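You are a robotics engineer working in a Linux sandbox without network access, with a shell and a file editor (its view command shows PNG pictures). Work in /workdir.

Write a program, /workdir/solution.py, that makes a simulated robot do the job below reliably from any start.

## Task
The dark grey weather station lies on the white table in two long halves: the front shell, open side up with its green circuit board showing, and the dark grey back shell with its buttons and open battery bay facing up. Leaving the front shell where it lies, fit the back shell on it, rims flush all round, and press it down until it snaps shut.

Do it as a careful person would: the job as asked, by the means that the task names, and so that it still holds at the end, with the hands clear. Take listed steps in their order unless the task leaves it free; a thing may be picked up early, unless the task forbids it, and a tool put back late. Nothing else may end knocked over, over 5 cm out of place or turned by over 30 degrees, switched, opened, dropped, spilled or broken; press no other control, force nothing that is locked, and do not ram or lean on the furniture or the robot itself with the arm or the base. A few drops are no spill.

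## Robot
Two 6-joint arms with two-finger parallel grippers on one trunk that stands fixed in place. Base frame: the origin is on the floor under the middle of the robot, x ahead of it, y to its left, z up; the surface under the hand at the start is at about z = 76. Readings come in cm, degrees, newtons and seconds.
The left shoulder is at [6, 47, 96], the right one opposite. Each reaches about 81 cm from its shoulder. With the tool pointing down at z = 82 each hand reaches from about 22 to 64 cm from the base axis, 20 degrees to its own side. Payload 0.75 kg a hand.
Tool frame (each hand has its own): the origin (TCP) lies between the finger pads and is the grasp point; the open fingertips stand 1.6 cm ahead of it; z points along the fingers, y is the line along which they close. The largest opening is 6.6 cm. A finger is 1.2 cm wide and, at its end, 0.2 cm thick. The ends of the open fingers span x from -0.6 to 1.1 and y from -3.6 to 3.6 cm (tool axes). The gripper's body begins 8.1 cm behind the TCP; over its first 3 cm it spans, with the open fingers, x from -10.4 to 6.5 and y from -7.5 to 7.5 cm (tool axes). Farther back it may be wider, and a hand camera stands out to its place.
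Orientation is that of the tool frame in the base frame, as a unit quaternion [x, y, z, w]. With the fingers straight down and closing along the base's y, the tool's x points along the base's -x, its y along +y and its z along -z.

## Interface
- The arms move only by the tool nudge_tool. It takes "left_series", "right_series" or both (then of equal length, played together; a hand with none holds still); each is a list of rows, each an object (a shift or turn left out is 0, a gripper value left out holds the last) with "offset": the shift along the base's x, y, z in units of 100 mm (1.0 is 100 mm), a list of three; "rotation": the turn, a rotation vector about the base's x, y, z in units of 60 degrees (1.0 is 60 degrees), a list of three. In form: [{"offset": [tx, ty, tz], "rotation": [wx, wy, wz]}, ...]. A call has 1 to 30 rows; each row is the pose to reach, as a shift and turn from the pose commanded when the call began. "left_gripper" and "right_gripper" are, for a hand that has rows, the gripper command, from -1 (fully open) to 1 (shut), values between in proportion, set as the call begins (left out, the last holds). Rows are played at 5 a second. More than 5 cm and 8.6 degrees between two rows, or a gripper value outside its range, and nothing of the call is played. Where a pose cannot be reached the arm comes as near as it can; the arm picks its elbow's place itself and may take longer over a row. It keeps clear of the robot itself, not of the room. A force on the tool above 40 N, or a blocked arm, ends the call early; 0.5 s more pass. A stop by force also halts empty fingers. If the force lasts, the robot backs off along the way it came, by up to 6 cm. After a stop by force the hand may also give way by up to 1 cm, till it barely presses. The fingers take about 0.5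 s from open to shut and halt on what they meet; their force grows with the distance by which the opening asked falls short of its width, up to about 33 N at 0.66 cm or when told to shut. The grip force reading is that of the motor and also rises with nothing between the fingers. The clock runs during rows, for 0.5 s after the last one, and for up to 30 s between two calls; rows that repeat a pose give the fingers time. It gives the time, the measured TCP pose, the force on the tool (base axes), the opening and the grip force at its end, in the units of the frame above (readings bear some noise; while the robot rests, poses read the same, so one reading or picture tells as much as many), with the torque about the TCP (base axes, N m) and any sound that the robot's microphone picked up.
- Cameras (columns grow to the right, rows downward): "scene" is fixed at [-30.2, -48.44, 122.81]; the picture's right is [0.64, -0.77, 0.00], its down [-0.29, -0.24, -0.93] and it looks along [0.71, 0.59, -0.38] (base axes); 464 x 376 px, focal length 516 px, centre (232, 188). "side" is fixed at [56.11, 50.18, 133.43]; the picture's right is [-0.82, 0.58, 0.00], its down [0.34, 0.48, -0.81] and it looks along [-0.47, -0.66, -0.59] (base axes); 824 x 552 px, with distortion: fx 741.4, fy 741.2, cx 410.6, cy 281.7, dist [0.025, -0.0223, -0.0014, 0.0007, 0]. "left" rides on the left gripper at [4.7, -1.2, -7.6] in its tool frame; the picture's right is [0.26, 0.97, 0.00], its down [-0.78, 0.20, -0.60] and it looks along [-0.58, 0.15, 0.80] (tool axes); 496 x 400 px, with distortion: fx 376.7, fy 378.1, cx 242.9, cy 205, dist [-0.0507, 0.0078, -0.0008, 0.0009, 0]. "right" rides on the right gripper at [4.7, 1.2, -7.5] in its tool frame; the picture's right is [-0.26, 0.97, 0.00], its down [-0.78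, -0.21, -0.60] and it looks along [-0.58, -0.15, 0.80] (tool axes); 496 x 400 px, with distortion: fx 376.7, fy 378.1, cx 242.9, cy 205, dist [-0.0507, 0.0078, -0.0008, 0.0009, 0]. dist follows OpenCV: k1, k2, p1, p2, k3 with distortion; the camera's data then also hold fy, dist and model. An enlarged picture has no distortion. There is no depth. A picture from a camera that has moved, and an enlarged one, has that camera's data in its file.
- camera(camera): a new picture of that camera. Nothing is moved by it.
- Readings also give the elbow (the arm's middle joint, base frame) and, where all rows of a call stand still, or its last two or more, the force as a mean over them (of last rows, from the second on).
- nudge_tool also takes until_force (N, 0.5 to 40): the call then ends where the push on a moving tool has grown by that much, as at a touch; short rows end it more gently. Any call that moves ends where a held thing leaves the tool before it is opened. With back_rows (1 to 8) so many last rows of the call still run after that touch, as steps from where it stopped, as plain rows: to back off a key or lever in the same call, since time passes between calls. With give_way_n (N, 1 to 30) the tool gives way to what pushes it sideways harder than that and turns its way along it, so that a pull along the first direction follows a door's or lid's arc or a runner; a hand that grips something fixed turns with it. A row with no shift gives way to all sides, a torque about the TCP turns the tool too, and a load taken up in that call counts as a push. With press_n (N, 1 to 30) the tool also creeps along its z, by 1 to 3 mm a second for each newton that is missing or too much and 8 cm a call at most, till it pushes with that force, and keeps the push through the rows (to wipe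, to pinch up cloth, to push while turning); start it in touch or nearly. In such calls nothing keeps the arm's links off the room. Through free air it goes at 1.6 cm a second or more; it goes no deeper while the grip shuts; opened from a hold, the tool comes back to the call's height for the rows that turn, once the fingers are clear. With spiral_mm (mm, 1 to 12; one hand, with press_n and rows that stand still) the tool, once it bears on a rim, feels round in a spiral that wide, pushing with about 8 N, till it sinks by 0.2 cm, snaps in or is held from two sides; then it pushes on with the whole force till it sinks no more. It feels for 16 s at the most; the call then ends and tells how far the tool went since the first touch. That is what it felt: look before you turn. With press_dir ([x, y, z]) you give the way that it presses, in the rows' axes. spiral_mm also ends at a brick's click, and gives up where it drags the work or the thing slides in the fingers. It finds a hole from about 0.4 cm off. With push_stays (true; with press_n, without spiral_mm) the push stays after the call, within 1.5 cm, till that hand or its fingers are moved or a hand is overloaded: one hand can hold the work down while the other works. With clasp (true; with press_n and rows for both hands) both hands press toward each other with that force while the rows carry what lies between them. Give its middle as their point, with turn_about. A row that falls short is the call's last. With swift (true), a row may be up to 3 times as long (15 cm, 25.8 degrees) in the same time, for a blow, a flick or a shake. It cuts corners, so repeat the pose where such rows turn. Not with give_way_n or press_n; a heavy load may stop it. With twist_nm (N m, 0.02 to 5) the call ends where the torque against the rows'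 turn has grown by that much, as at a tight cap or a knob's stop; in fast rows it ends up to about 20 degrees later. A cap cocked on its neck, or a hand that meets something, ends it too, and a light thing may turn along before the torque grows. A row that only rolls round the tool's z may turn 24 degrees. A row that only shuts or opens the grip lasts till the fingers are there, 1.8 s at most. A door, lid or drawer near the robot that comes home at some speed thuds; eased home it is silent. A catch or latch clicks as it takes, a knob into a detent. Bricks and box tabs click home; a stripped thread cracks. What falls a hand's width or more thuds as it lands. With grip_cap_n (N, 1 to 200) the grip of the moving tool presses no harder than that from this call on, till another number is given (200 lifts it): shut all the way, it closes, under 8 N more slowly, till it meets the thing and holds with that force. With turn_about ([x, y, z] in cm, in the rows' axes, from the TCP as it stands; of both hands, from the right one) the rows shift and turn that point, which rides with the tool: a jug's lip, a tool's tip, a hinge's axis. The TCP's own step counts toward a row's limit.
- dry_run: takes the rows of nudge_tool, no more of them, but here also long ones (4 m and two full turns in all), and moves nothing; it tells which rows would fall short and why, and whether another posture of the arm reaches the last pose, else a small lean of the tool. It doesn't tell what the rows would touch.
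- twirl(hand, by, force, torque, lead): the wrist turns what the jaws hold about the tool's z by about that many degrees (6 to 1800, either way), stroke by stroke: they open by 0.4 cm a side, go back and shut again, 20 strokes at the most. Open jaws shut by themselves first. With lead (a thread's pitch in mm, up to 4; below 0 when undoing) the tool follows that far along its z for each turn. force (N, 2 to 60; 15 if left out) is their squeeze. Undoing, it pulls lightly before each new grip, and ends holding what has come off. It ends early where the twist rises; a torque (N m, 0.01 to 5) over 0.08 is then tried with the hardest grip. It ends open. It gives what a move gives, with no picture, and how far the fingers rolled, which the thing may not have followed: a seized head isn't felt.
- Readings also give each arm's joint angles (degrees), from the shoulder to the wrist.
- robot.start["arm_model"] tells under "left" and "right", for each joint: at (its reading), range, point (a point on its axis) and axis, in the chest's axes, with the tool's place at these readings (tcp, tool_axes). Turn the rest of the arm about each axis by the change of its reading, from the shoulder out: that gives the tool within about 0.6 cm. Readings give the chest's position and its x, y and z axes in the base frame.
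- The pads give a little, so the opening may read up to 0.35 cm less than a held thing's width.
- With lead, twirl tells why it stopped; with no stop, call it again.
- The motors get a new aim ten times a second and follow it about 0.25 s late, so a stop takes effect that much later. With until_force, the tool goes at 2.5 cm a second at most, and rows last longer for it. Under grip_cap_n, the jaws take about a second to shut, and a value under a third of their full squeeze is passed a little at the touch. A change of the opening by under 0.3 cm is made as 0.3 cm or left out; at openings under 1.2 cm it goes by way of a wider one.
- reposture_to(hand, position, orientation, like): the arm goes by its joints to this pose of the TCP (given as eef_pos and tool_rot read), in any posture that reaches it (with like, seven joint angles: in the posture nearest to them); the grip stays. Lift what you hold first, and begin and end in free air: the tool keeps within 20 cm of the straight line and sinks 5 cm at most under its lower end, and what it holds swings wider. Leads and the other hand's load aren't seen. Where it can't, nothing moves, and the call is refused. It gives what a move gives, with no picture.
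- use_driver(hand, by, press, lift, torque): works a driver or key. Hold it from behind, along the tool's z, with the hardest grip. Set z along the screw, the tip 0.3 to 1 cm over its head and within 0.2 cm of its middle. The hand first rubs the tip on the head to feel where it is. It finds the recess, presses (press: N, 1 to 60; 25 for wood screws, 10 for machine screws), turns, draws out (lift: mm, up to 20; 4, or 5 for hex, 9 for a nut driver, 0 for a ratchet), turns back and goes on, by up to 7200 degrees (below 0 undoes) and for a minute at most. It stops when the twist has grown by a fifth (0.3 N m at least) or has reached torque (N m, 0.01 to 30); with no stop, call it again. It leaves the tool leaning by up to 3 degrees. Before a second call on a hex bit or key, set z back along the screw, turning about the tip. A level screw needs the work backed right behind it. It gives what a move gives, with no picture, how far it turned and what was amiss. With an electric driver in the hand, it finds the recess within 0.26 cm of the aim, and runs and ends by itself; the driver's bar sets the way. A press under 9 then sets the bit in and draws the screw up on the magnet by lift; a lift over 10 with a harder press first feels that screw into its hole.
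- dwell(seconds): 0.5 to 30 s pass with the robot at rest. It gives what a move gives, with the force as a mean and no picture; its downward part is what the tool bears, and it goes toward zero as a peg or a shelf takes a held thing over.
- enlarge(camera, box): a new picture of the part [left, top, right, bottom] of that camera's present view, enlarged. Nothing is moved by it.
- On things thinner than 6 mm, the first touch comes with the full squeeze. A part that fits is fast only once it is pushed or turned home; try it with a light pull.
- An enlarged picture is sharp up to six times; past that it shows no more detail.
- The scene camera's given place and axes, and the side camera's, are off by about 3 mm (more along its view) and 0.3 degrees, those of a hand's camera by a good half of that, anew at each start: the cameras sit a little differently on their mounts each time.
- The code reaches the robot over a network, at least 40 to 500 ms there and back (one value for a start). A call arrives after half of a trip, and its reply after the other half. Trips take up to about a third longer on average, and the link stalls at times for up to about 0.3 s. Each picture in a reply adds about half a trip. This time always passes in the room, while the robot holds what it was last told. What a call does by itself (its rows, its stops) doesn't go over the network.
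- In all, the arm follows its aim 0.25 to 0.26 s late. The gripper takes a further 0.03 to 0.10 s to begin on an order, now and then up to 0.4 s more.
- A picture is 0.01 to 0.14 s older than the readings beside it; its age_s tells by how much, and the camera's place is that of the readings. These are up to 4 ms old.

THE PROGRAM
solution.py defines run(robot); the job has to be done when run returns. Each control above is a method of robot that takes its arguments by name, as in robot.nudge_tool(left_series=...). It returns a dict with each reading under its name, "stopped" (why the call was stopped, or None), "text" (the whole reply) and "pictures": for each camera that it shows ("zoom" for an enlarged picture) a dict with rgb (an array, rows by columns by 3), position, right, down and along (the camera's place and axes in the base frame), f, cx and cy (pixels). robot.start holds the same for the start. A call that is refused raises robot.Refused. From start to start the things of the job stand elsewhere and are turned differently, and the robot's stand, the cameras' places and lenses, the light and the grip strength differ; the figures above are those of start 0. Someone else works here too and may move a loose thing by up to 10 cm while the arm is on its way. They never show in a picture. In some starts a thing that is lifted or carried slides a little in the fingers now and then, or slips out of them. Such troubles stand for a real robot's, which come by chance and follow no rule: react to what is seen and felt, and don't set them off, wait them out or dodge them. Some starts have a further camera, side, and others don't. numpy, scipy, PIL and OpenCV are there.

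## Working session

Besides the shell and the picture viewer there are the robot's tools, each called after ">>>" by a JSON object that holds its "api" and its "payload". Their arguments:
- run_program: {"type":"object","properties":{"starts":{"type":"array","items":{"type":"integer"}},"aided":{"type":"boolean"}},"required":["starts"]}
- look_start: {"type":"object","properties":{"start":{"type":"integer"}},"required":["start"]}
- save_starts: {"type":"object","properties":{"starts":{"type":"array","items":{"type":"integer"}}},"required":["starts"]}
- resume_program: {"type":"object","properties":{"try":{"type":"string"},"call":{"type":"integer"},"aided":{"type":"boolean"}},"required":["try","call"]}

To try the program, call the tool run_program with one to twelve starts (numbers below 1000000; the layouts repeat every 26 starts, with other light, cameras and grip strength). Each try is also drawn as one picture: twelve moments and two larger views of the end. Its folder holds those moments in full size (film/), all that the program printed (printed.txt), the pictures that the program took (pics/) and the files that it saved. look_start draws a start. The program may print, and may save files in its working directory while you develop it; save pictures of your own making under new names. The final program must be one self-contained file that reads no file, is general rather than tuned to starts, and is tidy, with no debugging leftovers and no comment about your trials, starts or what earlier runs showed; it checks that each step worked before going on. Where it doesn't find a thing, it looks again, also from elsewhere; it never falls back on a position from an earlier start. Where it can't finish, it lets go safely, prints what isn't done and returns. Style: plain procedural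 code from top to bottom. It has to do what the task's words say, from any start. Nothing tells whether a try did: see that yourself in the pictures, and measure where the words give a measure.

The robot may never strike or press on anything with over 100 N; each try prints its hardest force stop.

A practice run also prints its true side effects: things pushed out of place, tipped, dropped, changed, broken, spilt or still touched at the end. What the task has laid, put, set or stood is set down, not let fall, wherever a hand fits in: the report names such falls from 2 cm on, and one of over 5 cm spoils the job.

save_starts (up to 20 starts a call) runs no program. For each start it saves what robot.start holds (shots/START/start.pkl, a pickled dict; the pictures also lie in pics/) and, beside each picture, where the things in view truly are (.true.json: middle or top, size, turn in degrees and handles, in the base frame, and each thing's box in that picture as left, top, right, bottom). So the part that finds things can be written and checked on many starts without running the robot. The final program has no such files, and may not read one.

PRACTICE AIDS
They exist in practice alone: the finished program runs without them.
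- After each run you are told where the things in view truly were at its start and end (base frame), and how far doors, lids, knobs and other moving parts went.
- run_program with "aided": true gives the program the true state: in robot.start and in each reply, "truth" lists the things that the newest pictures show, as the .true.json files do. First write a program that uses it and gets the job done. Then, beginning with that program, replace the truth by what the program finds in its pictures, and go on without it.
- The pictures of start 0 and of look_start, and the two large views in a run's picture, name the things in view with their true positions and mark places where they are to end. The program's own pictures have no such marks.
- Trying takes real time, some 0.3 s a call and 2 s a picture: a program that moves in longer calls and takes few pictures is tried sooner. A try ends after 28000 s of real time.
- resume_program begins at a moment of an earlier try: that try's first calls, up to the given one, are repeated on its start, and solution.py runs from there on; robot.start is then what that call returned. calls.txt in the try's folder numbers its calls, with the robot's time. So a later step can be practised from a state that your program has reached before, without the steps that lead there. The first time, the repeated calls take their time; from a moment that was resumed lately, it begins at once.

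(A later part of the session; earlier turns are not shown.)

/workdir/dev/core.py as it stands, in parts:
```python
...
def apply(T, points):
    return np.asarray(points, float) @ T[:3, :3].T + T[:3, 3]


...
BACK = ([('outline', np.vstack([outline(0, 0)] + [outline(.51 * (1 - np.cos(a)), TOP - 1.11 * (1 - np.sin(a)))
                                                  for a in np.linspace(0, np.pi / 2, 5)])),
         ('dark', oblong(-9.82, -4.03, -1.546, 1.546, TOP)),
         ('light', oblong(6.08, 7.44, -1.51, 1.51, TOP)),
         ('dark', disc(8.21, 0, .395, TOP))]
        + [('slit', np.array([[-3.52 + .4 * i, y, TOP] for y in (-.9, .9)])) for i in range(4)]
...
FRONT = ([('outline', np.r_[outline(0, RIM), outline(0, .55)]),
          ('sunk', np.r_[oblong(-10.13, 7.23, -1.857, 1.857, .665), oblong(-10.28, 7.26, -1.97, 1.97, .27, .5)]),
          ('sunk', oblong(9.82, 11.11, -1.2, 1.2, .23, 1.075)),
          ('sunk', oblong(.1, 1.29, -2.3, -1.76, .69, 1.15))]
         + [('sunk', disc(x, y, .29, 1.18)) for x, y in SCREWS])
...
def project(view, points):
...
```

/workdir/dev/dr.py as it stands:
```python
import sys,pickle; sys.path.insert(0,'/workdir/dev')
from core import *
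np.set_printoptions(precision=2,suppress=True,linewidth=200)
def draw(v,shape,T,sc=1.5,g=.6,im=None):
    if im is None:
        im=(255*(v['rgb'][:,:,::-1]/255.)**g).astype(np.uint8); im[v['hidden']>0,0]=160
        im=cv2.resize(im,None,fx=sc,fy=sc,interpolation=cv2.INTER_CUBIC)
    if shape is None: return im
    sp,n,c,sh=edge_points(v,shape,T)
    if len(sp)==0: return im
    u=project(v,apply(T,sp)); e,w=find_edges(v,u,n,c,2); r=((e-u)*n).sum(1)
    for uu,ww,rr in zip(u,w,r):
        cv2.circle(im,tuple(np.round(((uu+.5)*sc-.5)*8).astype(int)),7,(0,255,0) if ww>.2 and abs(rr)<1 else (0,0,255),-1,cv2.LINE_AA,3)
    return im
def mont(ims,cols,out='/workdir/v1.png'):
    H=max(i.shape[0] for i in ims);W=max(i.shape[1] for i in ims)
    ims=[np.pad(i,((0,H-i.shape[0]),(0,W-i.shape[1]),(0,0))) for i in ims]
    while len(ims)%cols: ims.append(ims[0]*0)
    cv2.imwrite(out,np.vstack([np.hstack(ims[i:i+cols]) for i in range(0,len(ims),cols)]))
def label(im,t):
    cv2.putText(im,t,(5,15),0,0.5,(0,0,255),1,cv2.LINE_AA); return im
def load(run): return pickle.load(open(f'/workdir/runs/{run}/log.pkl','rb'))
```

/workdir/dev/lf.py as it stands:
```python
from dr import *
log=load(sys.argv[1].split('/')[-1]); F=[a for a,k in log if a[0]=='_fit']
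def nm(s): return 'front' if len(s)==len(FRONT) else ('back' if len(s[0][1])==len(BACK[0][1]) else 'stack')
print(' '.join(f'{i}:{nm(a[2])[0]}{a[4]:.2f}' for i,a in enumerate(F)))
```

>>> {"api": "run_program", "payload": {"starts": [1,2,7,8,10,13]}}

```text
start 1: the program ran to its end; ended at 758 s after 428 calls; force stops 0; side effects: station front was pushed out of place; picture: runs/026_start1/film.png
truly, at the start (base frame, cm): grey station front shell middle [40.4, -14.0, 76.7], turned -99.0 degrees; grey station back shell middle [40.0, 20.0, 77.0], turned -90.0 degrees; grey station second battery slot spring middle [39.3, 24.4, 77.0], slid to -0.0 (shut 0.0, open 0.2); grey station alarm button middle [38.2, 15.5, 77.8], slid to -0.0 (shut 0.0, open 0.1); grey station hour button middle [39.4, 15.5, 77.8], slid to -0.0 (shut 0.0, open 0.1); grey station unit button middle [40.6, 15.5, 77.8], slid to -0.0 (shut 0.0, open 0.1); grey station channel button middle [41.8, 15.5, 77.7], slid to -0.0 (shut 0.0, open 0.1); grey station first battery slot spring middle [40.8, 29.4, 77.0], slid to -0.0 (shut 0.0, open 0.2); cross-head screwdriver middle [58.0, 19.5, 76.9], turned -70.0 degrees; plastic pry tool middle [53.8, 5.9, 76.3], turned -94.0 degrees; circuit brush middle [53.8, -30.2, 76.9], turned 86.0 degrees; sensor channel switch middle [67.4, 32.4, 78.9], slid to 0.0 (shut 0.0, open 1.6); sensor send button middle [70.2, 29.1, 78.7], slid to -0.0 (shut 0.0, open 0.1); outdoor sensor middle [68.5, 33.5, 77.3], turned -82.0 degrees; sensor cover middle [68.0, 37.1, 78.6], turned -82.0 degrees; battery tester middle [57.0, 51.5, 77.1], turned -96.0 degrees
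truly, at the end (base frame, cm): grey station front shell middle [42.9, -7.8, 76.7], turned -96.0 degrees; grey station back shell middle [42.9, -7.8, 78.2], turned -96.0 degrees; grey station unit button middle [43.0, -12.4, 78.9], slid to -0.0 (shut 0.0, open 0.1); grey station channel button middle [44.2, -12.5, 78.9], slid to -0.0 (shut 0.0, open 0.1); grey station hour button middle [41.8, -12.2, 78.9], slid to -0.0 (shut 0.0, open 0.1); grey station alarm button middle [40.6, -12.1, 78.9], slid to -0.0 (shut 0.0, open 0.1); grey station second battery slot spring middle [42.6, -3.3, 78.1], slid to -0.0 (shut 0.0, open 0.2); grey station first battery slot spring middle [44.6, 1.4, 78.1], slid to -0.0 (shut 0.0, open 0.2); plastic pry tool middle [53.8, 5.9, 76.3], turned -94.0 degrees; cross-head screwdriver middle [58.0, 19.5, 76.9], turned -70.0 degrees; circuit brush middle [53.8, -30.2, 76.9], turned 86.0 degrees; case screw middle [70.8, -8.7, 76.1], turned -19.0 degrees; stand cord middle [61.6, -35.7, 76.5]; screw tray middle [72.0, -33.5, 76.8], turned -95.0 degrees
truly, parts that move: grey station second battery slot spring slides from 0 (shut) to 2 (open) mm: -0 at the start, -0 to -0 on the way, -0 at the end; grey station alarm button slides from 0 (shut) to 1 (open) mm: -0 at the start, -0 to -0 on the way, -0 at the end; grey station hour button slides from 0 (shut) to 1 (open) mm: -0 at the start, -0 to -0 on the way, -0 at the end; grey station unit button slides from 0 (shut) to 1 (open) mm: -0 at the start, -0 to -0 on the way, -0 at the end; grey station channel button slides from 0 (shut) to 1 (open) mm: -0 at the start, -0 to -0 on the way, -0 at the end; grey station first battery slot spring slides from 0 (shut) to 2 (open) mm: -0 at the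 start, -0 to -0 on the way, -0 at the end; sensor channel switch slides from 0 (shut) to 16 (open) mm: 0 at the start, 0 to 0 on the way, 0 at the end; sensor send button slides from 0 (shut) to 1 (open) mm: -0 at the start, -0 to -0 on the way, -0 at the end
grip 2 38
down 6 [0.06, -0.05, 0.23, 0.22, -0.1, -0.3]
down 8 [-0.07, 0.14, 0.13, 0.17, 0.15, 0.32]
down 9 [-0.05, 0.08, 0.12, 0.29, 0.21, 0.2]
down 14 [0.17, 0.04, 0.09, 0.87, 0.2, -0.13]
laid 0.97 [0.2, 0.04, 0.09, 1.07, 0.04, -0.21] [0.09, -0.0]
pushed 180 0.13
pushed 180 0.45
press 30 [0.2, 0.4, -0.08]
Setback: the shells have not snapped under the press
grip 1 38
leg -24 [-0.53, -0.92, 0.08, -0.6, 0.52, -3.48] front 0.95 1.0 [-0.04, 2.38, -0.15, 0.21, 1.32, -0.06]
down 2 [0.02, 0.02, 0.2, 0.04, -0.25, -0.31]
down 8 [0.13, -0.01, 0.27, 0.49, 0.04, 0.02]
down 9 [-0.09, 0.04, 0.14, -0.19, -0.36, 0.31]
down 17 [0.05, -0.04, 0.18, 0.21, -0.61, -0.11]
laid 0.96 [-0.03, -0.05, 0.13, 0.15, -0.56, 0.02] [-0.06, -0.05]
press 30 [0.27, 0.04, -0.2]
Setback: the shells have not snapped under the press
leg -24 [-0.81, -0.44, 0.63, -2.27, 0.31, -3.3] front 0.95 1.0 [0.05, 0.78, -0.09, 0.6, 0.14, 0.6]
down 4 [0.08, 0.05, 0.18, 0.42, -0.12, -0.22]
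down 7 [-0.06, 0.04, 0.15, 0.15, -0.03, 0.24]
down 11 [0.05, 0.06, 0.19, -0.19, 0.17, -0.01]
laid 0.98 [-0.01, 0.07, 0.13, -0.41, 0.1, 0.14] [0.05, 0.1]
press 30 [0.52, 0.54, -0.15]
Setback: the shells have not snapped under the press
leg -24 [-0.54, -0.08, 0.75, -1.51, 0.29, -3.23] front 0.95 1.0 [0.32, 0.88, -0.18, 0.15, 0.18, 1.23]
down 6 [-0.05, 0.1, 0.08, 0.0, -0.05, -0.12]
down 8 [-0.01, -0.08, 0.16, 0.36, -0.13, -0.32]
down 9 [0.07, 0.1, 0.13, -0.11, -0.03, 0.13]
down 12 [-0.01, 0.07, 0.13, -0.05, -0.09, 0.15]
laid 0.98 [0.02, 0.06, 0.12, 0.04, -0.04, 0.22] [0.02, 0.11]
press 30 [0.6, 0.63, -0.06]
Setback: the shells have not snapped under the press
leg -24 [-0.55, -0.1, 0.43, -1.06, 0.25, -3.52] front 0.96 1.0 [0.76, 0.76, -0.17, 0.02, -0.76, -0.58]
down 4 [0.17, 0.03, 0.19, 0.2, -0.09, -0.21]
down 6 [-0.08, -0.01, 0.19, -0.16, -0.13, -0.03]
laid 0.98 [-0.03, -0.06, 0.18, 0.32, -0.21, 0.09] [-0.08, -0.04]
press 30 [0.81, 0.73, -0.07]
Setback: the shells have not snapped under the press
leg -24 [-0.67, -0.43, 0.31, -0.36, 0.85, -3.67] front 0.96 1.0 [0.76, 0.82, -0.1, 0.16, 0.35, 0.23]
down 7 [0.03, -0.03, 0.17, 0.57, -0.04, -0.28]
down 8 [-0.05, 0.09, 0.11, -0.26, -0.02, 0.01]
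down 11 [0.02, -0.02, 0.11, 0.04, 0.1, 0.15]
laid 0.98 [-0.0, -0.05, 0.08, 0.6, 0.03, 0.34] [-0.12, 0.02]
pushed 86.6 0.21
heard right snap
press 18 [-0.24, -0.4, -0.04]
The back shell has snapped shut on the front shell.

start 2: the program ran to its end; ended at 119 s after 60 calls; force stops 0; side effects: none; picture: runs/026_start2/film.png
truly, at the start (base frame, cm): grey station front shell middle [35.7, -19.2, 76.7], turned -89.0 degrees; grey station talk button middle [36.0, -31.0, 76.8], slid to -0.0 (shut 0.0, open 0.1); circuit brush middle [48.8, -35.2, 76.9], turned 86.0 degrees; grey station alarm button middle [33.2, 10.5, 77.8], slid to -0.0 (shut 0.0, open 0.1); grey station hour button middle [34.4, 10.5, 77.8], slid to -0.0 (shut 0.0, open 0.1); grey station unit button middle [35.6, 10.5, 77.8], slid to -0.0 (shut 0.0, open 0.1); grey station channel button middle [36.8, 10.5, 77.7], slid to -0.0 (shut 0.0, open 0.1); grey station back shell middle [35.0, 15.0, 77.0], turned -90.0 degrees; grey station second battery slot spring middle [34.3, 19.4, 77.0], slid to -0.0 (shut 0.0, open 0.2); grey station first battery slot spring middle [35.8, 24.4, 77.0], slid to -0.0 (shut 0.0, open 0.2); stand cord middle [56.6, -40.7, 76.5]; plastic pry tool middle [48.8, 0.9, 76.3], turned -94.0 degrees; cross-head screwdriver middle [53.0, 14.5, 76.9], turned -70.0 degrees; case screw middle [67.3, -14.3, 76.1], turned 43.0 degrees; screw tray middle [67.0, -38.5, 76.8], turned -95.0 degrees; grey station battery cover middle [72.6, -25.9, 76.2], turned -154.0 degrees
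truly, at the end (base frame, cm): grey station front shell middle [35.7, -19.1, 76.7], turned -89.0 degrees; grey station back shell middle [35.7, -19.1, 78.2], turned -89.0 degrees; grey station unit button middle [36.4, -23.5, 78.9], slid to -0.0 (shut 0.0, open 0.1); grey station channel button middle [37.6, -23.5, 78.9], slid to -0.0 (shut 0.0, open 0.1); grey station hour button middle [35.2, -23.6, 78.9], slid to -0.0 (shut 0.0, open 0.1); grey station alarm button middle [34.0, -23.6, 78.9], slid to -0.0 (shut 0.0, open 0.1); grey station second battery slot spring middle [34.8, -14.6, 78.1], slid to -0.0 (shut 0.0, open 0.2); grey station first battery slot spring middle [36.2, -9.7, 78.1], slid to -0.0 (shut 0.0, open 0.2); grey station talk button middle [36.0, -30.9, 76.7], slid to -0.0 (shut 0.0, open 0.1); circuit brush middle [48.8, -35.2, 76.9], turned 86.0 degrees; tester button middle [50.4, 43.5, 78.4], slid to -0.0 (shut 0.0, open 0.1); cross-head screwdriver middle [53.0, 14.5, 76.9], turned -70.0 degrees; plastic pry tool middle [48.8, 0.9, 76.3], turned -94.0 degrees; battery tester middle [52.0, 46.5, 77.1], turned -96.0 degrees; sensor cover middle [63.0, 32.1, 78.6], turned -82.0 degrees; outdoor sensor middle [63.5, 28.5, 77.3], turned -82.0 degrees
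truly, parts that move: grey station talk button slides from 0 (shut) to 1 (open) mm: -0 at the start, -0 to -0 on the way, -0 at the end; grey station alarm button slides from 0 (shut) to 1 (open) mm: -0 at the start, -0 to -0 on the way, -0 at the end; grey station hour button slides from 0 (shut) to 1 (open) mm: -0 at the start, -0 to -0 on the way, -0 at the end; grey station unit button slides from 0 (shut) to 1 (open) mm: -0 at the start, -0 to -0 on the way, -0 at the end; grey station channel button slides from 0 (shut) to 1 (open) mm: -0 at the start, -0 to -0 on the way, -0 at the end; grey station second battery slot spring slides from 0 (shut) to 2 (open) mm: -0 at the start, -0 to -0 on the way, -0 at the end; grey station first battery slot spring slides from 0 (shut) to 2 (open) mm: -0 at the start, -0 to -0 on the way, -0 at the end; charger start button slides from 0 (shut) to 1 (open) mm: -0 at the start, -0 to -0 on the way, -0 at the end
grip 1 38
down 10 [-0.05, 0.0, 0.06, 0.2, 0.03, 0.01]
laid 0.98 [-0.03, -0.03, 0.06, -0.23, 0.0, 0.11] [-0.05, -0.0]
heard right snap
press 12 [-0.2, -0.19, -0.08]
The back shell has snapped shut on the front shell.

start 7: the program ran to its end; ended at 169 s after 91 calls; force stops 0; side effects: none; picture: runs/026_start7/film.png
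truly, at the start (base frame, cm): grey station front shell middle [36.7, -16.2, 76.7], turned -82.0 degrees; grey station alarm button middle [33.2, 10.5, 77.8], slid to -0.0 (shut 0.0, open 0.1); grey station hour button middle [34.4, 10.5, 77.8], slid to -0.0 (shut 0.0, open 0.1); grey station unit button middle [35.6, 10.5, 77.8], slid to -0.0 (shut 0.0, open 0.1); grey station channel button middle [36.8, 10.5, 77.7], slid to -0.0 (shut 0.0, open 0.1); grey station back shell middle [35.0, 15.0, 77.0], turned -90.0 degrees; grey station second battery slot spring middle [34.3, 19.4, 77.0], slid to -0.0 (shut 0.0, open 0.2); grey station talk button middle [38.4, -27.9, 76.8], slid to -0.0 (shut 0.0, open 0.1); grey station first battery slot spring middle [35.8, 24.3, 77.0], slid to -0.0 (shut 0.0, open 0.2); plastic pry tool middle [48.8, 0.9, 76.3], turned -94.0 degrees; cross-head screwdriver middle [53.0, 14.5, 76.9], turned -70.0 degrees; circuit brush middle [48.8, -35.3, 76.9], turned 86.0 degrees; stand cord middle [56.6, -40.8, 76.5]; sensor channel switch middle [62.4, 27.4, 78.9], slid to 0.0 (shut 0.0, open 1.6); sensor send button middle [65.2, 24.1, 78.7], slid to -0.0 (shut 0.0, open 0.1); outdoor sensor middle [63.5, 28.5, 77.3], turned -82.0 degrees
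truly, at the end (base frame, cm): grey station front shell middle [36.5, -14.0, 76.7], turned -82.0 degrees; grey station back shell middle [36.5, -14.0, 78.2], turned -82.0 degrees; grey station unit button middle [37.7, -18.3, 78.9], slid to -0.0 (shut 0.0, open 0.1); grey station channel button middle [38.9, -18.2, 78.9], slid to -0.0 (shut 0.0, open 0.1); grey station hour button middle [36.5, -18.5, 78.9], slid to -0.0 (shut 0.0, open 0.1); grey station alarm button middle [35.4, -18.7, 78.9], slid to -0.0 (shut 0.0, open 0.1); grey station second battery slot spring middle [35.1, -9.7, 78.1], slid to -0.0 (shut 0.0, open 0.2); grey station first battery slot spring middle [35.9, -4.6, 78.1], slid to -0.0 (shut 0.0, open 0.2); grey station talk button middle [38.2, -25.7, 76.7], slid to -0.0 (shut 0.0, open 0.1); plastic pry tool middle [48.8, 0.9, 76.3], turned -94.0 degrees; tester button middle [50.4, 43.4, 78.4], slid to -0.0 (shut 0.0, open 0.1); cross-head screwdriver middle [53.0, 14.5, 76.9], turned -70.0 degrees; circuit brush middle [48.8, -35.3, 76.9], turned 86.0 degrees; battery tester middle [52.0, 46.5, 77.1], turned -96.0 degrees; sensor cover middle [63.0, 32.1, 78.6], turned -82.0 degrees; outdoor sensor middle [63.5, 28.5, 77.3], turned -82.0 degrees
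truly, parts that move: grey station alarm button slides from 0 (shut) to 1 (open) mm: -0 at the start, -0 to -0 on the way, -0 at the end; grey station hour button slides from 0 (shut) to 1 (open) mm: -0 at the start, -0 to -0 on the way, -0 at the end; grey station unit button slides from 0 (shut) to 1 (open) mm: -0 at the start, -0 to -0 on the way, -0 at the end; grey station channel button slides from 0 (shut) to 1 (open) mm: -0 at the start, -0 to -0 on the way, -0 at the end; grey station second battery slot spring slides from 0 (shut) to 2 (open) mm: -0 at the start, -0 to -0 on the way, -0 at the end; grey station talk button slides from 0 (shut) to 1 (open) mm: -0 at the start, -0 to -0 on the way, -0 at the end; grey station first battery slot spring slides from 0 (shut) to 2 (open) mm: -0 at the start, -0 to -0 on the way, -0 at the end; sensor channel switch slides from 0 (shut) to 16 (open) mm: 0 at the start, 0 to 0 on the way, 0 at the end
hold 1.62 0.98 [-0.09, -0.13, -0.25, -0.41, 2.17, -1.65]
down 4 [-0.07, -0.01, 0.14, -0.03, -0.03, 0.07]
laid 0.97 [-0.01, 0.01, 0.07, 0.94, 0.09, 0.21] [-0.03, 0.06]
press 30 [-0.04, 0.1, -0.13]
Setback: the shells have not snapped under the press
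leg -24 [0.09, 0.47, 0.45, 0.27, 1.04, -3.91] front 0.99 1.0 [-0.3, 2.04, -0.04, -0.26, 1.07, -0.13]
down 3 [0.05, 0.06, 0.08, -0.03, -0.08, -0.07]
laid 0.98 [0.0, 0.04, 0.05, -0.02, 0.02, 0.02] [0.03, 0.04]
heard right snap
press 12 [-0.32, -0.26, -0.12]
The back shell has snapped shut on the front shell.

start 8: the program ran to its end; ended at 231 s after 122 calls; force stops 0; side effects: none; picture: runs/026_start8/film.png
truly, at the start (base frame, cm): grey station front shell middle [33.8, -16.5, 76.7], turned -92.0 degrees; grey station channel button middle [36.8, 10.5, 77.7], slid to -0.0 (shut 0.0, open 0.1); grey station unit button middle [35.6, 10.5, 77.8], slid to -0.0 (shut 0.0, open 0.1); grey station hour button middle [34.4, 10.5, 77.8], slid to -0.0 (shut 0.0, open 0.1); grey station alarm button middle [33.2, 10.5, 77.8], slid to -0.0 (shut 0.0, open 0.1); grey station back shell middle [35.0, 15.0, 77.0], turned -90.0 degrees; grey station second battery slot spring middle [34.3, 19.4, 77.0], slid to -0.0 (shut 0.0, open 0.2); grey station first battery slot spring middle [35.8, 24.3, 77.0], slid to -0.0 (shut 0.0, open 0.2); cross-head screwdriver middle [53.0, 14.5, 76.9], turned -70.0 degrees; plastic pry tool middle [48.8, 0.9, 76.3], turned -94.0 degrees; circuit brush middle [48.8, -35.3, 76.9], turned 86.0 degrees; sensor channel switch middle [62.4, 27.4, 78.9], slid to 0.0 (shut 0.0, open 1.6); sensor send button middle [65.2, 24.1, 78.7], slid to -0.0 (shut 0.0, open 0.1); weather station stand middle [67.8, 7.4, 78.9], turned -134.0 degrees; outdoor sensor middle [63.5, 28.5, 77.3], turned -82.0 degrees; sensor cover middle [63.0, 32.1, 78.6], turned -82.0 degrees
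truly, at the end (base frame, cm): grey station front shell middle [34.1, -15.7, 76.7], turned -91.0 degrees; grey station back shell middle [34.1, -15.7, 78.2], turned -91.0 degrees; grey station unit button middle [34.7, -20.2, 78.9], slid to -0.0 (shut 0.0, open 0.1); grey station channel button middle [35.9, -20.2, 78.9], slid to -0.0 (shut 0.0, open 0.1); grey station hour button middle [33.5, -20.1, 78.9], slid to -0.0 (shut 0.0, open 0.1); grey station second battery slot spring middle [33.5, -11.2, 78.1], slid to -0.0 (shut 0.0, open 0.2); grey station alarm button middle [32.3, -20.1, 78.9], slid to -0.0 (shut 0.0, open 0.1); grey station first battery slot spring middle [35.1, -6.3, 78.1], slid to -0.0 (shut 0.0, open 0.2); plastic pry tool middle [48.8, 0.9, 76.3], turned -94.0 degrees; circuit brush middle [48.8, -35.3, 76.9], turned 86.0 degrees; cross-head screwdriver middle [53.0, 14.5, 76.9], turned -70.0 degrees; stand cord middle [56.6, -40.8, 76.5]; grey station battery cover middle [72.6, -25.9, 76.2], turned -154.0 degrees; weather station stand middle [67.8, 7.4, 78.9], turned -134.0 degrees; screw tray middle [67.0, -38.5, 76.8], turned -95.0 degrees
truly, parts that move: grey station channel button slides from 0 (shut) to 1 (open) mm: -0 at the start, -0 to -0 on the way, -0 at the end; grey station unit button slides from 0 (shut) to 1 (open) mm: -0 at the start, -0 to -0 on the way, -0 at the end; grey station hour button slides from 0 (shut) to 1 (open) mm: -0 at the start, -0 to -0 on the way, -0 at the end; grey station alarm button slides from 0 (shut) to 1 (open) mm: -0 at the start, -0 to -0 on the way, -0 at the end; grey station second battery slot spring slides from 0 (shut) to 2 (open) mm: -0 at the start, -0 to -0 on the way, -0 at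 the end; grey station first battery slot spring slides from 0 (shut) to 2 (open) mm: -0 at the start, -0 to -0 on the way, -0 at the end; sensor channel switch slides from 0 (shut) to 16 (open) mm: 0 at the start, 0 to 0 on the way, 0 at the end; sensor send button slides from 0 (shut) to 1 (open) mm: -0 at the start, -0 to -0 on the way, -0 at the end
down 6 [0.1, 0.05, 0.17, 0.4, -0.23, -0.15]
down 11 [-0.08, 0.05, 0.12, -0.16, 0.1, -0.0]
down 13 [0.03, -0.01, 0.13, -0.24, 0.04, -0.05]
laid 0.98 [0.03, -0.01, 0.11, -0.31, 0.02, 0.04] [-0.02, -0.0]
press 30 [0.05, -0.12, 0.06]
Setback: the shells have not snapped under the press
hold 1.61 0.49 [0.2, 0.3, -0.7, 3.09, 6.26, 0.55]
leg -24 [-0.72, 1.45, 1.77, 0.64, -1.37, 3.66] front 0.98 1.0 [0.14, 0.63, -0.09, -0.17, -0.45, 1.01]
down 6 [-0.07, 0.04, 0.06, 0.01, 0.03, 0.04]
laid 0.98 [-0.06, 0.03, 0.07, -0.08, 0.02, 0.06] [0.02, 0.04]
heard right snap
press 18 [-0.27, -0.13, 0.07]
The back shell has snapped shut on the front shell.

start 10: the program ran to its end; ended at 116 s after 62 calls; force stops 0; side effects: none; picture: runs/026_start10/film.png
truly, at the start (base frame, cm): grey station front shell middle [35.8, -16.9, 76.7], turned -94.0 degrees; grey station channel button middle [36.8, 10.5, 77.7], slid to -0.0 (shut 0.0, open 0.1); grey station unit button middle [35.6, 10.5, 77.8], slid to -0.0 (shut 0.0, open 0.1); grey station back shell middle [35.0, 15.0, 77.0], turned -90.0 degrees; grey station hour button middle [34.4, 10.5, 77.8], slid to -0.0 (shut 0.0, open 0.1); grey station alarm button middle [33.2, 10.5, 77.8], slid to -0.0 (shut 0.0, open 0.1); grey station first battery slot spring middle [35.8, 24.3, 77.0], slid to -0.0 (shut 0.0, open 0.2); cross-head screwdriver middle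 [53.0, 14.5, 76.9], turned -70.0 degrees; plastic pry tool middle [48.8, 0.9, 76.3], turned -94.0 degrees; grey station talk button middle [34.9, -28.7, 76.8], slid to -0.0 (shut 0.0, open 0.1); sensor channel switch middle [62.4, 27.4, 78.9], slid to 0.0 (shut 0.0, open 1.6); sensor send button middle [65.2, 24.1, 78.7], slid to -0.0 (shut 0.0, open 0.1); circuit brush middle [48.8, -35.3, 76.9], turned 86.0 degrees; outdoor sensor middle [63.5, 28.5, 77.3], turned -82.0 degrees; sensor cover middle [63.0, 32.1, 78.6], turned -82.0 degrees; weather station stand middle [67.8, 7.4, 78.9], turned -134.0 degrees
truly, at the end (base frame, cm): grey station front shell middle [35.9, -16.8, 76.7], turned -94.0 degrees; grey station back shell middle [35.9, -16.8, 78.2], turned -94.0 degrees; grey station unit button middle [36.1, -21.4, 78.9], slid to -0.0 (shut 0.0, open 0.1); grey station channel button middle [37.3, -21.5, 78.9], slid to -0.0 (shut 0.0, open 0.1); grey station hour button middle [34.9, -21.3, 78.9], slid to -0.0 (shut 0.0, open 0.1); grey station alarm button middle [33.7, -21.2, 78.9], slid to -0.0 (shut 0.0, open 0.1); grey station second battery slot spring middle [35.4, -12.4, 78.1], slid to -0.0 (shut 0.0, open 0.2); grey station first battery slot spring middle [37.3, -7.6, 78.1], slid to -0.0 (shut 0.0, open 0.2); grey station talk button middle [35.0, -28.7, 76.7], slid to -0.0 (shut 0.0, open 0.1); tester button middle [50.4, 43.4, 78.4], slid to -0.0 (shut 0.0, open 0.1); circuit brush middle [48.8, -35.3, 76.9], turned 86.0 degrees; plastic pry tool middle [48.8, 0.9, 76.3], turned -94.0 degrees; cross-head screwdriver middle [53.0, 14.5, 76.9], turned -70.0 degrees; battery tester middle [52.0, 46.5, 77.1], turned -96.0 degrees; sensor cover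 middle [63.0, 32.1, 78.6], turned -82.0 degrees; outdoor sensor middle [63.5, 28.5, 77.3], turned -82.0 degrees
truly, parts that move: grey station channel button slides from 0 (shut) to 1 (open) mm: -0 at the start, -0 to -0 on the way, -0 at the end; grey station unit button slides from 0 (shut) to 1 (open) mm: -0 at the start, -0 to -0 on the way, -0 at the end; grey station hour button slides from 0 (shut) to 1 (open) mm: -0 at the start, -0 to -0 on the way, -0 at the end; grey station alarm button slides from 0 (shut) to 1 (open) mm: -0 at the start, -0 to -0 on the way, -0 at the end; grey station first battery slot spring slides from 0 (shut) to 2 (open) mm: -0 at the start, -0 to -0 on the way, -0 at the end; grey station talk button slides from 0 (shut) to 1 (open) mm: -0 at the start, -0 to -0 on the way, -0 at the end; sensor channel switch slides from 0 (shut) to 16 (open) mm: 0 at the start, 0 to 0 on the way, 0 at the end; sensor send button slides from 0 (shut) to 1 (open) mm: -0 at the start, -0 to -0 on the way, -0 at the end
face back 0.54 1.0 False
face back 0.65 1.0 False
face back 0.98 1.0 [-0.19, -0.77, -0.23, 1.88, 3.4, -1.62]
grip 1 38
down 9 [0.05, -0.0, 0.14, -0.1, -0.36, -0.14]
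laid 0.98 [0.05, 0.03, 0.09, -0.5, 0.07, -0.14] [0.06, 0.0]
heard right snap
press 12 [-0.2, 0.03, -0.1]
The back shell has snapped shut on the front shell.

start 13: the program ran to its end; ended at 178 s after 95 calls; force stops 1, the hardest at 48 N; side effects: none; picture: runs/026_start13/film.png
truly, at the start (base frame, cm): grey station front shell middle [36.6, -13.1, 76.7], turned -86.0 degrees; grey station back shell middle [35.0, 15.0, 77.0], turned -90.0 degrees; grey station channel button middle [36.8, 10.5, 77.7], slid to -0.0 (shut 0.0, open 0.1); grey station unit button middle [35.6, 10.5, 77.8], slid to -0.0 (shut 0.0, open 0.1); grey station hour button middle [34.4, 10.5, 77.8], slid to -0.0 (shut 0.0, open 0.1); grey station first battery slot spring middle [35.8, 24.3, 77.0], slid to -0.0 (shut 0.0, open 0.2); grey station alarm button middle [33.2, 10.5, 77.8], slid to -0.0 (shut 0.0, open 0.1); grey station talk button middle [37.4, -24.9, 76.8], slid to -0.0 (shut 0.0, open 0.1); cross-head screwdriver middle [53.0, 14.5, 76.9], turned -70.0 degrees; plastic pry tool middle [48.8, 0.9, 76.3], turned -94.0 degrees; circuit brush middle [48.8, -35.3, 76.9], turned 86.0 degrees; sensor channel switch middle [62.4, 27.4, 78.9], slid to 0.0 (shut 0.0, open 1.6); sensor send button middle [65.2, 24.1, 78.7], slid to -0.0 (shut 0.0, open 0.1); tester button middle [50.4, 43.4, 78.4], slid to -0.0 (shut 0.0, open 0.1); outdoor sensor middle [63.5, 28.5, 77.3], turned -82.0 degrees; sensor cover middle [63.0, 32.1, 78.6], turned -82.0 degrees
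truly, at the end (base frame, cm): grey station front shell middle [36.6, -12.1, 76.7], turned -86.0 degrees; grey station back shell middle [36.6, -12.1, 78.2], turned -86.0 degrees; grey station hour button middle [36.4, -16.6, 78.9], slid to -0.0 (shut 0.0, open 0.1); grey station unit button middle [37.6, -16.5, 78.9], slid to -0.0 (shut 0.0, open 0.1); grey station alarm button middle [35.2, -16.7, 78.9], slid to -0.0 (shut 0.0, open 0.1); grey station channel button middle [38.8, -16.4, 78.9], slid to -0.0 (shut 0.0, open 0.1); grey station second battery slot spring middle [35.6, -7.7, 78.1], slid to -0.0 (shut 0.0, open 0.2); grey station first battery slot spring middle [36.8, -2.7, 78.1], slid to -0.0 (shut 0.0, open 0.2); grey station talk button middle [37.5, -23.9, 76.7], slid to -0.0 (shut 0.0, open 0.1); plastic pry tool middle [48.8, 0.9, 76.3], turned -94.0 degrees; tester button middle [50.4, 43.4, 78.4], slid to -0.0 (shut 0.0, open 0.1); cross-head screwdriver middle [53.0, 14.5, 76.9], turned -70.0 degrees; battery tester middle [52.0, 46.5, 77.1], turned -96.0 degrees; circuit brush middle [48.8, -35.3, 76.9], turned 86.0 degrees; sensor channel switch middle [62.4, 27.4, 78.9], slid to 0.0 (shut 0.0, open 1.6); sensor cover middle [63.0, 32.1, 78.6], turned -82.0 degrees
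truly, parts that move: grey station channel button slides from 0 (shut) to 1 (open) mm: -0 at the start, -0 to -0 on the way, -0 at the end; grey station unit button slides from 0 (shut) to 1 (open) mm: -0 at the start, -0 to -0 on the way, -0 at the end; grey station hour button slides from 0 (shut) to 1 (open) mm: -0 at the start, -0 to -0 on the way, -0 at the end; grey station first battery slot spring slides from 0 (shut) to 2 (open) mm: -0 at the start, -0 to -0 on the way, -0 at the end; grey station alarm button slides from 0 (shut) to 1 (open) mm: -0 at the start, -0 to -0 on the way, -0 at the end; grey station talk button slides from 0 (shut) to 1 (open) mm: -0 at the start, -0 to -0 on the way, -0 at the end; sensor channel switch slides from 0 (shut) to 16 (open) mm: 0 at the start, 0 to 0 on the way, 0 at the end; sensor send button slides from 0 (shut) to 1 (open) mm: -0 at the start, -0 to -0 on the way, -0 at the end
hold 1.65 0.61 [-0.05, 0.04, 0.09, -0.43, -0.41, -1.2]
hold 1.65 0.42 [-0.32, 0.66, -1.96, -0.98, 17.72, 3.98]
down 4 [0.01, 0.01, 0.18, -0.09, 0.1, 0.05]
laid 0.98 [0.0, -0.0, 0.11, -0.57, -0.02, 0.1] [-0.02, 0.02]
Setback: stopped in row 4 (right hand): the force on the tool passed its limit at 48 N (the readings are from after the stop); the commanded pose is now the measured one
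leg -24 [-0.17, -2.83, 0.5, 1.48, 0.45, -1.5] front 0.98 1.0 [-0.13, 1.04, -0.39, 0.74, -1.19, -0.15]
down 4 [0.05, 0.03, 0.1, -0.2, -0.1, -0.05]
laid 0.98 [0.05, 0.02, 0.09, -0.25, -0.05, 0.01] [0.02, 0.02]
heard right snap
press 12 [-0.42, -0.15, -0.12]
The back shell has snapped shut on the front shell.
```

```bash
cd /workdir/dev; cat > pr.py <<'E'
from dr import *
# press/lay details
for r in sys.argv[1:]:
    print(r); n=0; calls=0
    for a,k in load(r):
        if a[0]=='_fit': n+=1
        if a[0] in ('_touch','_press','press','laid','down','pushed'): print('  fit',n-1,a[0],*[np.round(x,2) for x in a[1:]])
        if a[0]=='_play' and a[1]=='right' and a[4]['right_eef_pos'][2]<80.2: print('       ',a[4]['right_eef_pos'],a[4]['right_force'],a[4].get('stopped'))
E
python pr.py 026_start8 026_start13 026_start7
```

```text
026_start8
  fit 37 down 6 [ 0.1   0.05  0.17  0.4  -0.23 -0.15]
  fit 43 down 11 [-0.08  0.05  0.12 -0.16  0.1  -0.  ]
  fit 46 down 13 [ 0.03 -0.01  0.13 -0.24  0.04 -0.05]
  fit 47 laid 0.98 [ 0.03 -0.01  0.11 -0.31  0.02  0.04] [-0.02 -0.  ]
  fit 48 _touch [-0.29 -0.35  0.18]
  fit 48 _press 12 [-0.24 -0.3   0.13]
  fit 48 _press 18 [-0.15 -0.27  0.12]
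  fit 48 _press 23 [-0.04 -0.17  0.08]
  fit 48 _press 27 [-0.03 -0.17  0.08]
  fit 48 press 30 [ 0.05 -0.12  0.06]
  fit 72 down 6 [-0.07  0.04  0.06  0.01  0.03  0.04]
  fit 73 laid 0.98 [-0.06  0.03  0.07 -0.08  0.02  0.06] [0.02 0.04]
  fit 74 _touch [-0.43 -0.2   0.19]
  fit 74 _press 12 [-0.38 -0.16  0.15]
  fit 74 press 18 [-0.27 -0.13  0.07]
026_start13
  fit 35 down 4 [ 0.01  0.01  0.18 -0.09  0.1   0.05]
  fit 36 laid 0.98 [ 0.   -0.    0.11 -0.57 -0.02  0.1 ] [-0.02  0.02]
  fit 37 _touch [-0.23 -0.15  0.37]
  fit 37 _press 12 [-0.27 -0.21 -0.48]
  fit 37 _press 18 [-0.26 -0.2  -0.48]
  fit 37 _press 23 [-0.22 -0.16 -0.48]
  fit 37 _press 27 [-0.11 -0.07 -0.49]
  fit 58 down 4 [ 0.05  0.03  0.1  -0.2  -0.1  -0.05]
  fit 59 laid 0.98 [ 0.05  0.02  0.09 -0.25 -0.05  0.01] [0.02 0.02]
  fit 60 _touch [-0.45 -0.15  0.1 ]
  fit 60 press 12 [-0.42 -0.15 -0.12]
026_start7
  fit 35 down 4 [-0.07 -0.01  0.14 -0.03 -0.03  0.07]
  fit 36 laid 0.97 [-0.01  0.01  0.07  0.94  0.09  0.21] [-0.03  0.06]
  fit 38 _touch [-0.28 -0.09  0.35]
  fit 38 _press 12 [-0.23 -0.07 -0.12]
  fit 38 _press 18 [-0.21 -0.06 -0.13]
  fit 38 _press 23 [-0.15  0.01 -0.13]
  fit 38 _press 27 [-0.1   0.06 -0.13]
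  fit 38 press 30 [-0.04  0.1  -0.13]
  fit 57 down 3 [ 0.05  0.06  0.08 -0.03 -0.08 -0.07]
  fit 58 laid 0.98 [ 0.    0.04  0.05 -0.02  0.02  0.02] [0.03 0.04]
  fit 59 _touch [-0.38 -0.33  0.12]
  fit 59 press 12 [-0.32 -0.26 -0.12]
```

```bash
cd /workdir/dev; python lf.py 026_start8 | tr ' ' '\n' | sed -n '46,56p' | tr '\n' ' '; python lf.py 026_start13 | tr ' ' '\n' | sed -n '34,44p'| tr '\n' ' '; cat > raw.py <<'E'
from dr import *
# raw.py cols scale run:idx ... : crops without overlay
sc=float(sys.argv[2]); ims=[]; C={}
for t in sys.argv[3:]:
    r,i=t.split(':'); C.setdefault(r,None)
    if C[r] is None: C[r]=[a for a,k in load(r) if a[0]=='_fit']
    a=C[r][int(i)]; v=dict(a[1]); v['hidden']=v['hidden']*0; im=draw(v,None,a[3],sc)
    u=project(a[1],apply(a[3],BACK[0][1]))*sc; lo=np.maximum(u.min(0)-30,0).astype(int); hi=(u.max(0)+30).astype(int)
    ims.append(label(im[lo[1]:hi[1],lo[0]:hi[0]].copy(),f'{t} {a[4]:.2f}'))
mont(ims,int(sys.argv[1]))
E
python raw.py 4 3 026_start8:47 026_start8:73 026_start13:36 026_start13:59
```

```text
45:b0.98 46:b0.99 47:b0.98 48:s0.89 49:b0.69 50:s0.80 51:s0.95 52:b0.96 53:b0.95 54:b0.91 55:b0.92 33:b0.98 34:b0.98 35:b0.98 36:b0.98 37:s0.93 38:b0.82 39:s0.86 40:b0.93 41:b0.95 42:b0.94 43:b0.92 
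```

View /workdir/v1.png

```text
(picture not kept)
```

```bash
cd /workdir/dev; python - <<'E'
from dr import *
for r,hi in (('026_start13',37),('026_start8',48),('026_start7',37)):
    print(r); n=0
    for a,k in load(r):
        if a[0]=='_fit': n+=1
        if n>hi: break
        if a[0] in ('_held','hold','_hold','_leg','leg','down','laid'): print('  ',n-1,a[0],*[np.round(x,2) if not isinstance(x,str) else x for x in a[1:]])
E
```

```text
026_start13
   22 _hold 1.65 0.78 [ 0.1   0.08 -0.05  5.98  0.36 -1.12]
   23 hold 1.65 0.61 [-0.05  0.04  0.09 -0.43 -0.41 -1.2 ]
   24 _held 0.85 0.85 [-0.38 -2.96 -0.44 -0.88  0.64 -0.95]
   25 _leg -24 [-0.43 -2.96 -0.35 -0.88  0.23 -0.94] front 0.98 1.0 [-0.01  0.02 -0.01  0.02  0.16  0.01]
   26 _hold 1.65 0.81 [ 0.01  0.12 -0.15  6.23  0.58 -1.15]
   27 _held 0.88 0.84 [-0.11  0.42 -0.06 -0.21 -0.91  0.05]
   28 _leg -14 [-0.09  0.42 -0.21 -0.21 -0.33  0.05] front 0.98 0.74 [ 0.   -0.01  0.01 -0.02  0.06 -0.01]
   29 hold 1.65 0.42 [-0.32  0.66 -1.96 -0.98 17.72  3.98]
   30 _held 0.96 0.88 [ 0.16  1.03 -0.39  0.63 -0.08  0.84]
   31 _held 0.98 0.87 [ 0.1  -0.11 -0.14  0.74 -0.46 -1.12]
   32 _held 0.98 0.88 [-0.06 -0.15 -0.06  0.19  0.12 -0.09]
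   33 _held 0.98 0.87 [ 0.1  -0.02  0.04 -0.42 -0.33  0.07]
   34 _held 0.98 0.87 [-0.01 -0.02 -0.2   0.02  0.25  0.01]
   35 _held 0.98 0.84 [ 0.01  0.01  0.18 -0.09  0.1   0.05]
   35 down 4 [ 0.01  0.01  0.18 -0.09  0.1   0.05]
   36 laid 0.98 [ 0.   -0.    0.11 -0.57 -0.02  0.1 ] [-0.02  0.02]
026_start8
   22 _hold 1.64 0.91 [-0.04 -0.11  0.03  0.11 -0.04 -0.8 ]
   23 _hold 1.64 0.94 [ 0.03 -0.17  0.01  0.24 -0.02 -0.79]
   24 _held 1.0 0.2 [-0.81  1.01  0.65 -1.72  0.75  5.49]
   25 _leg -24 [-0.78  1.01  0.66 -1.72  0.73  5.49] front 0.98 1.0 [ 0.01  0.01  0.01 -0.01 -0.07  0.01]
   26 _hold 1.64 0.9 [-0.01 -0.12 -0.04  0.12  0.08 -0.78]
   27 _held 0.86 0.78 [-0.16 -1.52 -0.2  -0.48 -0.44 -0.9 ]
   28 _leg -14 [-0.16 -1.52 -0.24 -0.48 -0.36 -0.9 ] front 0.98 0.74 [-0.   -0.01  0.   -0.05  0.19 -0.03]
   29 _hold 1.64 0.71 [ 0.05 -0.17 -0.05 -0.24 -0.07 -0.86]
   30 _held 0.95 0.89 [-0.03 -1.81 -0.23 -1.39  0.13 -1.31]
   31 _held 0.97 0.9 [ 0.33 -0.29 -0.35  1.11 -0.63 -0.93]
   32 _held 0.99 0.8 [ 0.16  0.16  0.43  0.29 -0.17 -0.15]
   33 _held 0.98 0.81 [ 0.16  0.11  0.19  0.04 -0.4  -0.18]
   34 _held 0.98 0.82 [ 0.06  0.08  0.11 -0.21 -0.06  0.1 ]
   35 _held 0.98 0.83 [ 0.06  0.08  0.11  0.05 -0.09  0.04]
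   36 _held 0.98 0.85 [ 0.01  0.   -0.03  0.22  0.2  -0.15]
   37 _held 0.99 0.83 [ 0.1   0.05  0.17  0.4  -0.23 -0.15]
   37 down 6 [ 0.1   0.05  0.17  0.4  -0.23 -0.15]
   38 _held 0.98 0.87 [-0.14 -0.02 -0.17 -0.07  0.68  0.06]
   39 _held 0.99 0.89 [-0.01 -0.09 -0.11  0.33  0.05 -0.07]
   40 _held 0.98 0.89 [-0.06 -0.09 -0.12 -0.25  0.13 -0.16]
   41 _held 0.98 0.85 [-0.18  0.07 -0.31 -0.21  0.31  0.04]
   42 _held 0.99 0.87 [-0.   -0.01  0.1   0.12 -0.23 -0.03]
   43 _held 0.98 0.83 [-0.08  0.05  0.12 -0.16  0.1  -0.  ]
   43 down 11 [-0.08  0.05  0.12 -0.16  0.1  -0.  ]
   44 _held 0.99 0.88 [-0.23 -0.16 -0.33  0.    0.27 -0.05]
   45 _held 0.98 0.87 [ 0.05 -0.03  0.17  0.04 -0.06 -0.09]
   46 _held 0.99 0.84 [ 0.03 -0.01  0.13 -0.24  0.04 -0.05]
   46 down 13 [ 0.03 -0.01  0.13 -0.24  0.04 -0.05]
   47 laid 0.98 [ 0.03 -0.01  0.11 -0.31  0.02  0.04] [-0.02 -0.  ]
026_start7
   22 _hold 1.65 0.82 [ 0.04 -0.09  0.05 -0.56 -0.14 -1.04]
   23 hold 1.62 0.98 [-0.09 -0.13 -0.25 -0.41  2.17 -1.65]
   24 _held 0.91 0.76 [-0.21  0.64  0.02 -0.66  0.32 -3.08]
   25 _leg -24 [-0.28  0.64 -0.24 -0.6   2.49 -3.09] front 0.98 1.0 [-0.02 -0.01  0.    0.01 -0.01 -0.02]
   26 _hold 1.62 0.94 [-0.03 -0.12 -0.03 -0.15  0.09 -1.72]
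   27 _held 0.89 0.84 [ 0.33  0.45 -0.02  0.31 -1.11  0.08]
   28 _leg -14 [ 0.3   0.45 -0.05  0.31 -1.02  0.08] front 0.97 0.74 [ 0.01  0.01 -0.    0.02 -0.06  0.01]
   29 _hold 1.62 0.97 [-0.01 -0.19  0.06 -0.18  0.04 -1.75]
   30 _held 0.98 0.88 [ 0.56  0.15 -0.38 -0.66 -1.28 -0.15]
   31 _held 0.98 0.89 [ 0.08 -0.32 -0.1   0.34 -0.68 -1.02]
   32 _held 0.98 0.87 [-0.11 -0.03 -0.3   0.2   0.47 -0.21]
   33 _held 0.99 0.8 [-0.03  0.17 -0.01 -0.02  0.23 -0.09]
   34 _held 0.98 0.86 [-0.03 -0.04 -0.14  0.41 -0.    0.07]
   35 _held 0.96 0.82 [-0.07 -0.01  0.14 -0.03 -0.03  0.07]
   35 down 4 [-0.07 -0.01  0.14 -0.03 -0.03  0.07]
   36 laid 0.97 [-0.01  0.01  0.07  0.94  0.09  0.21] [-0.03  0.06]
```

```bash
cd /workdir/dev; cat > seq.py <<'E'
from dr import *
# seq.py run frontidx scale idx... : whole front region with the front outline overlaid
F=[a for a,k in load(sys.argv[1]) if a[0]=='_fit']; f=F[int(sys.argv[2])]; sc=float(sys.argv[3]); ims=[]
for i in map(int,sys.argv[4:]):
    v=dict(F[i][1]); v['hidden']=v['hidden']*0; im=draw(v,None,None,sc)
    u=(project(v,apply(f[3],FRONT[0][1]))+.5)*sc-.5
    h=cv2.convexHull(u.astype(np.float32))[:,0]
    for a,b in zip(h,np.roll(h,1,0)):
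        for t in np.arange(0,1,14/max(np.linalg.norm(a-b),14)): cv2.circle(im,tuple(np.round((a*(1-t)+b*t)*8).astype(int)),8,(0,0,255),-1,cv2.LINE_AA,3)
    lo=np.maximum(u.min(0)-20,0).astype(int); hi=(u.max(0)+20).astype(int)
    ims.append(label(im[lo[1]:hi[1],lo[0]:hi[0]].copy(),f'{i}'))
mont(ims,len(ims))
E
python seq.py 026_start13 28 2.6 28 30 31 32 35
```

```text
(no output)
```

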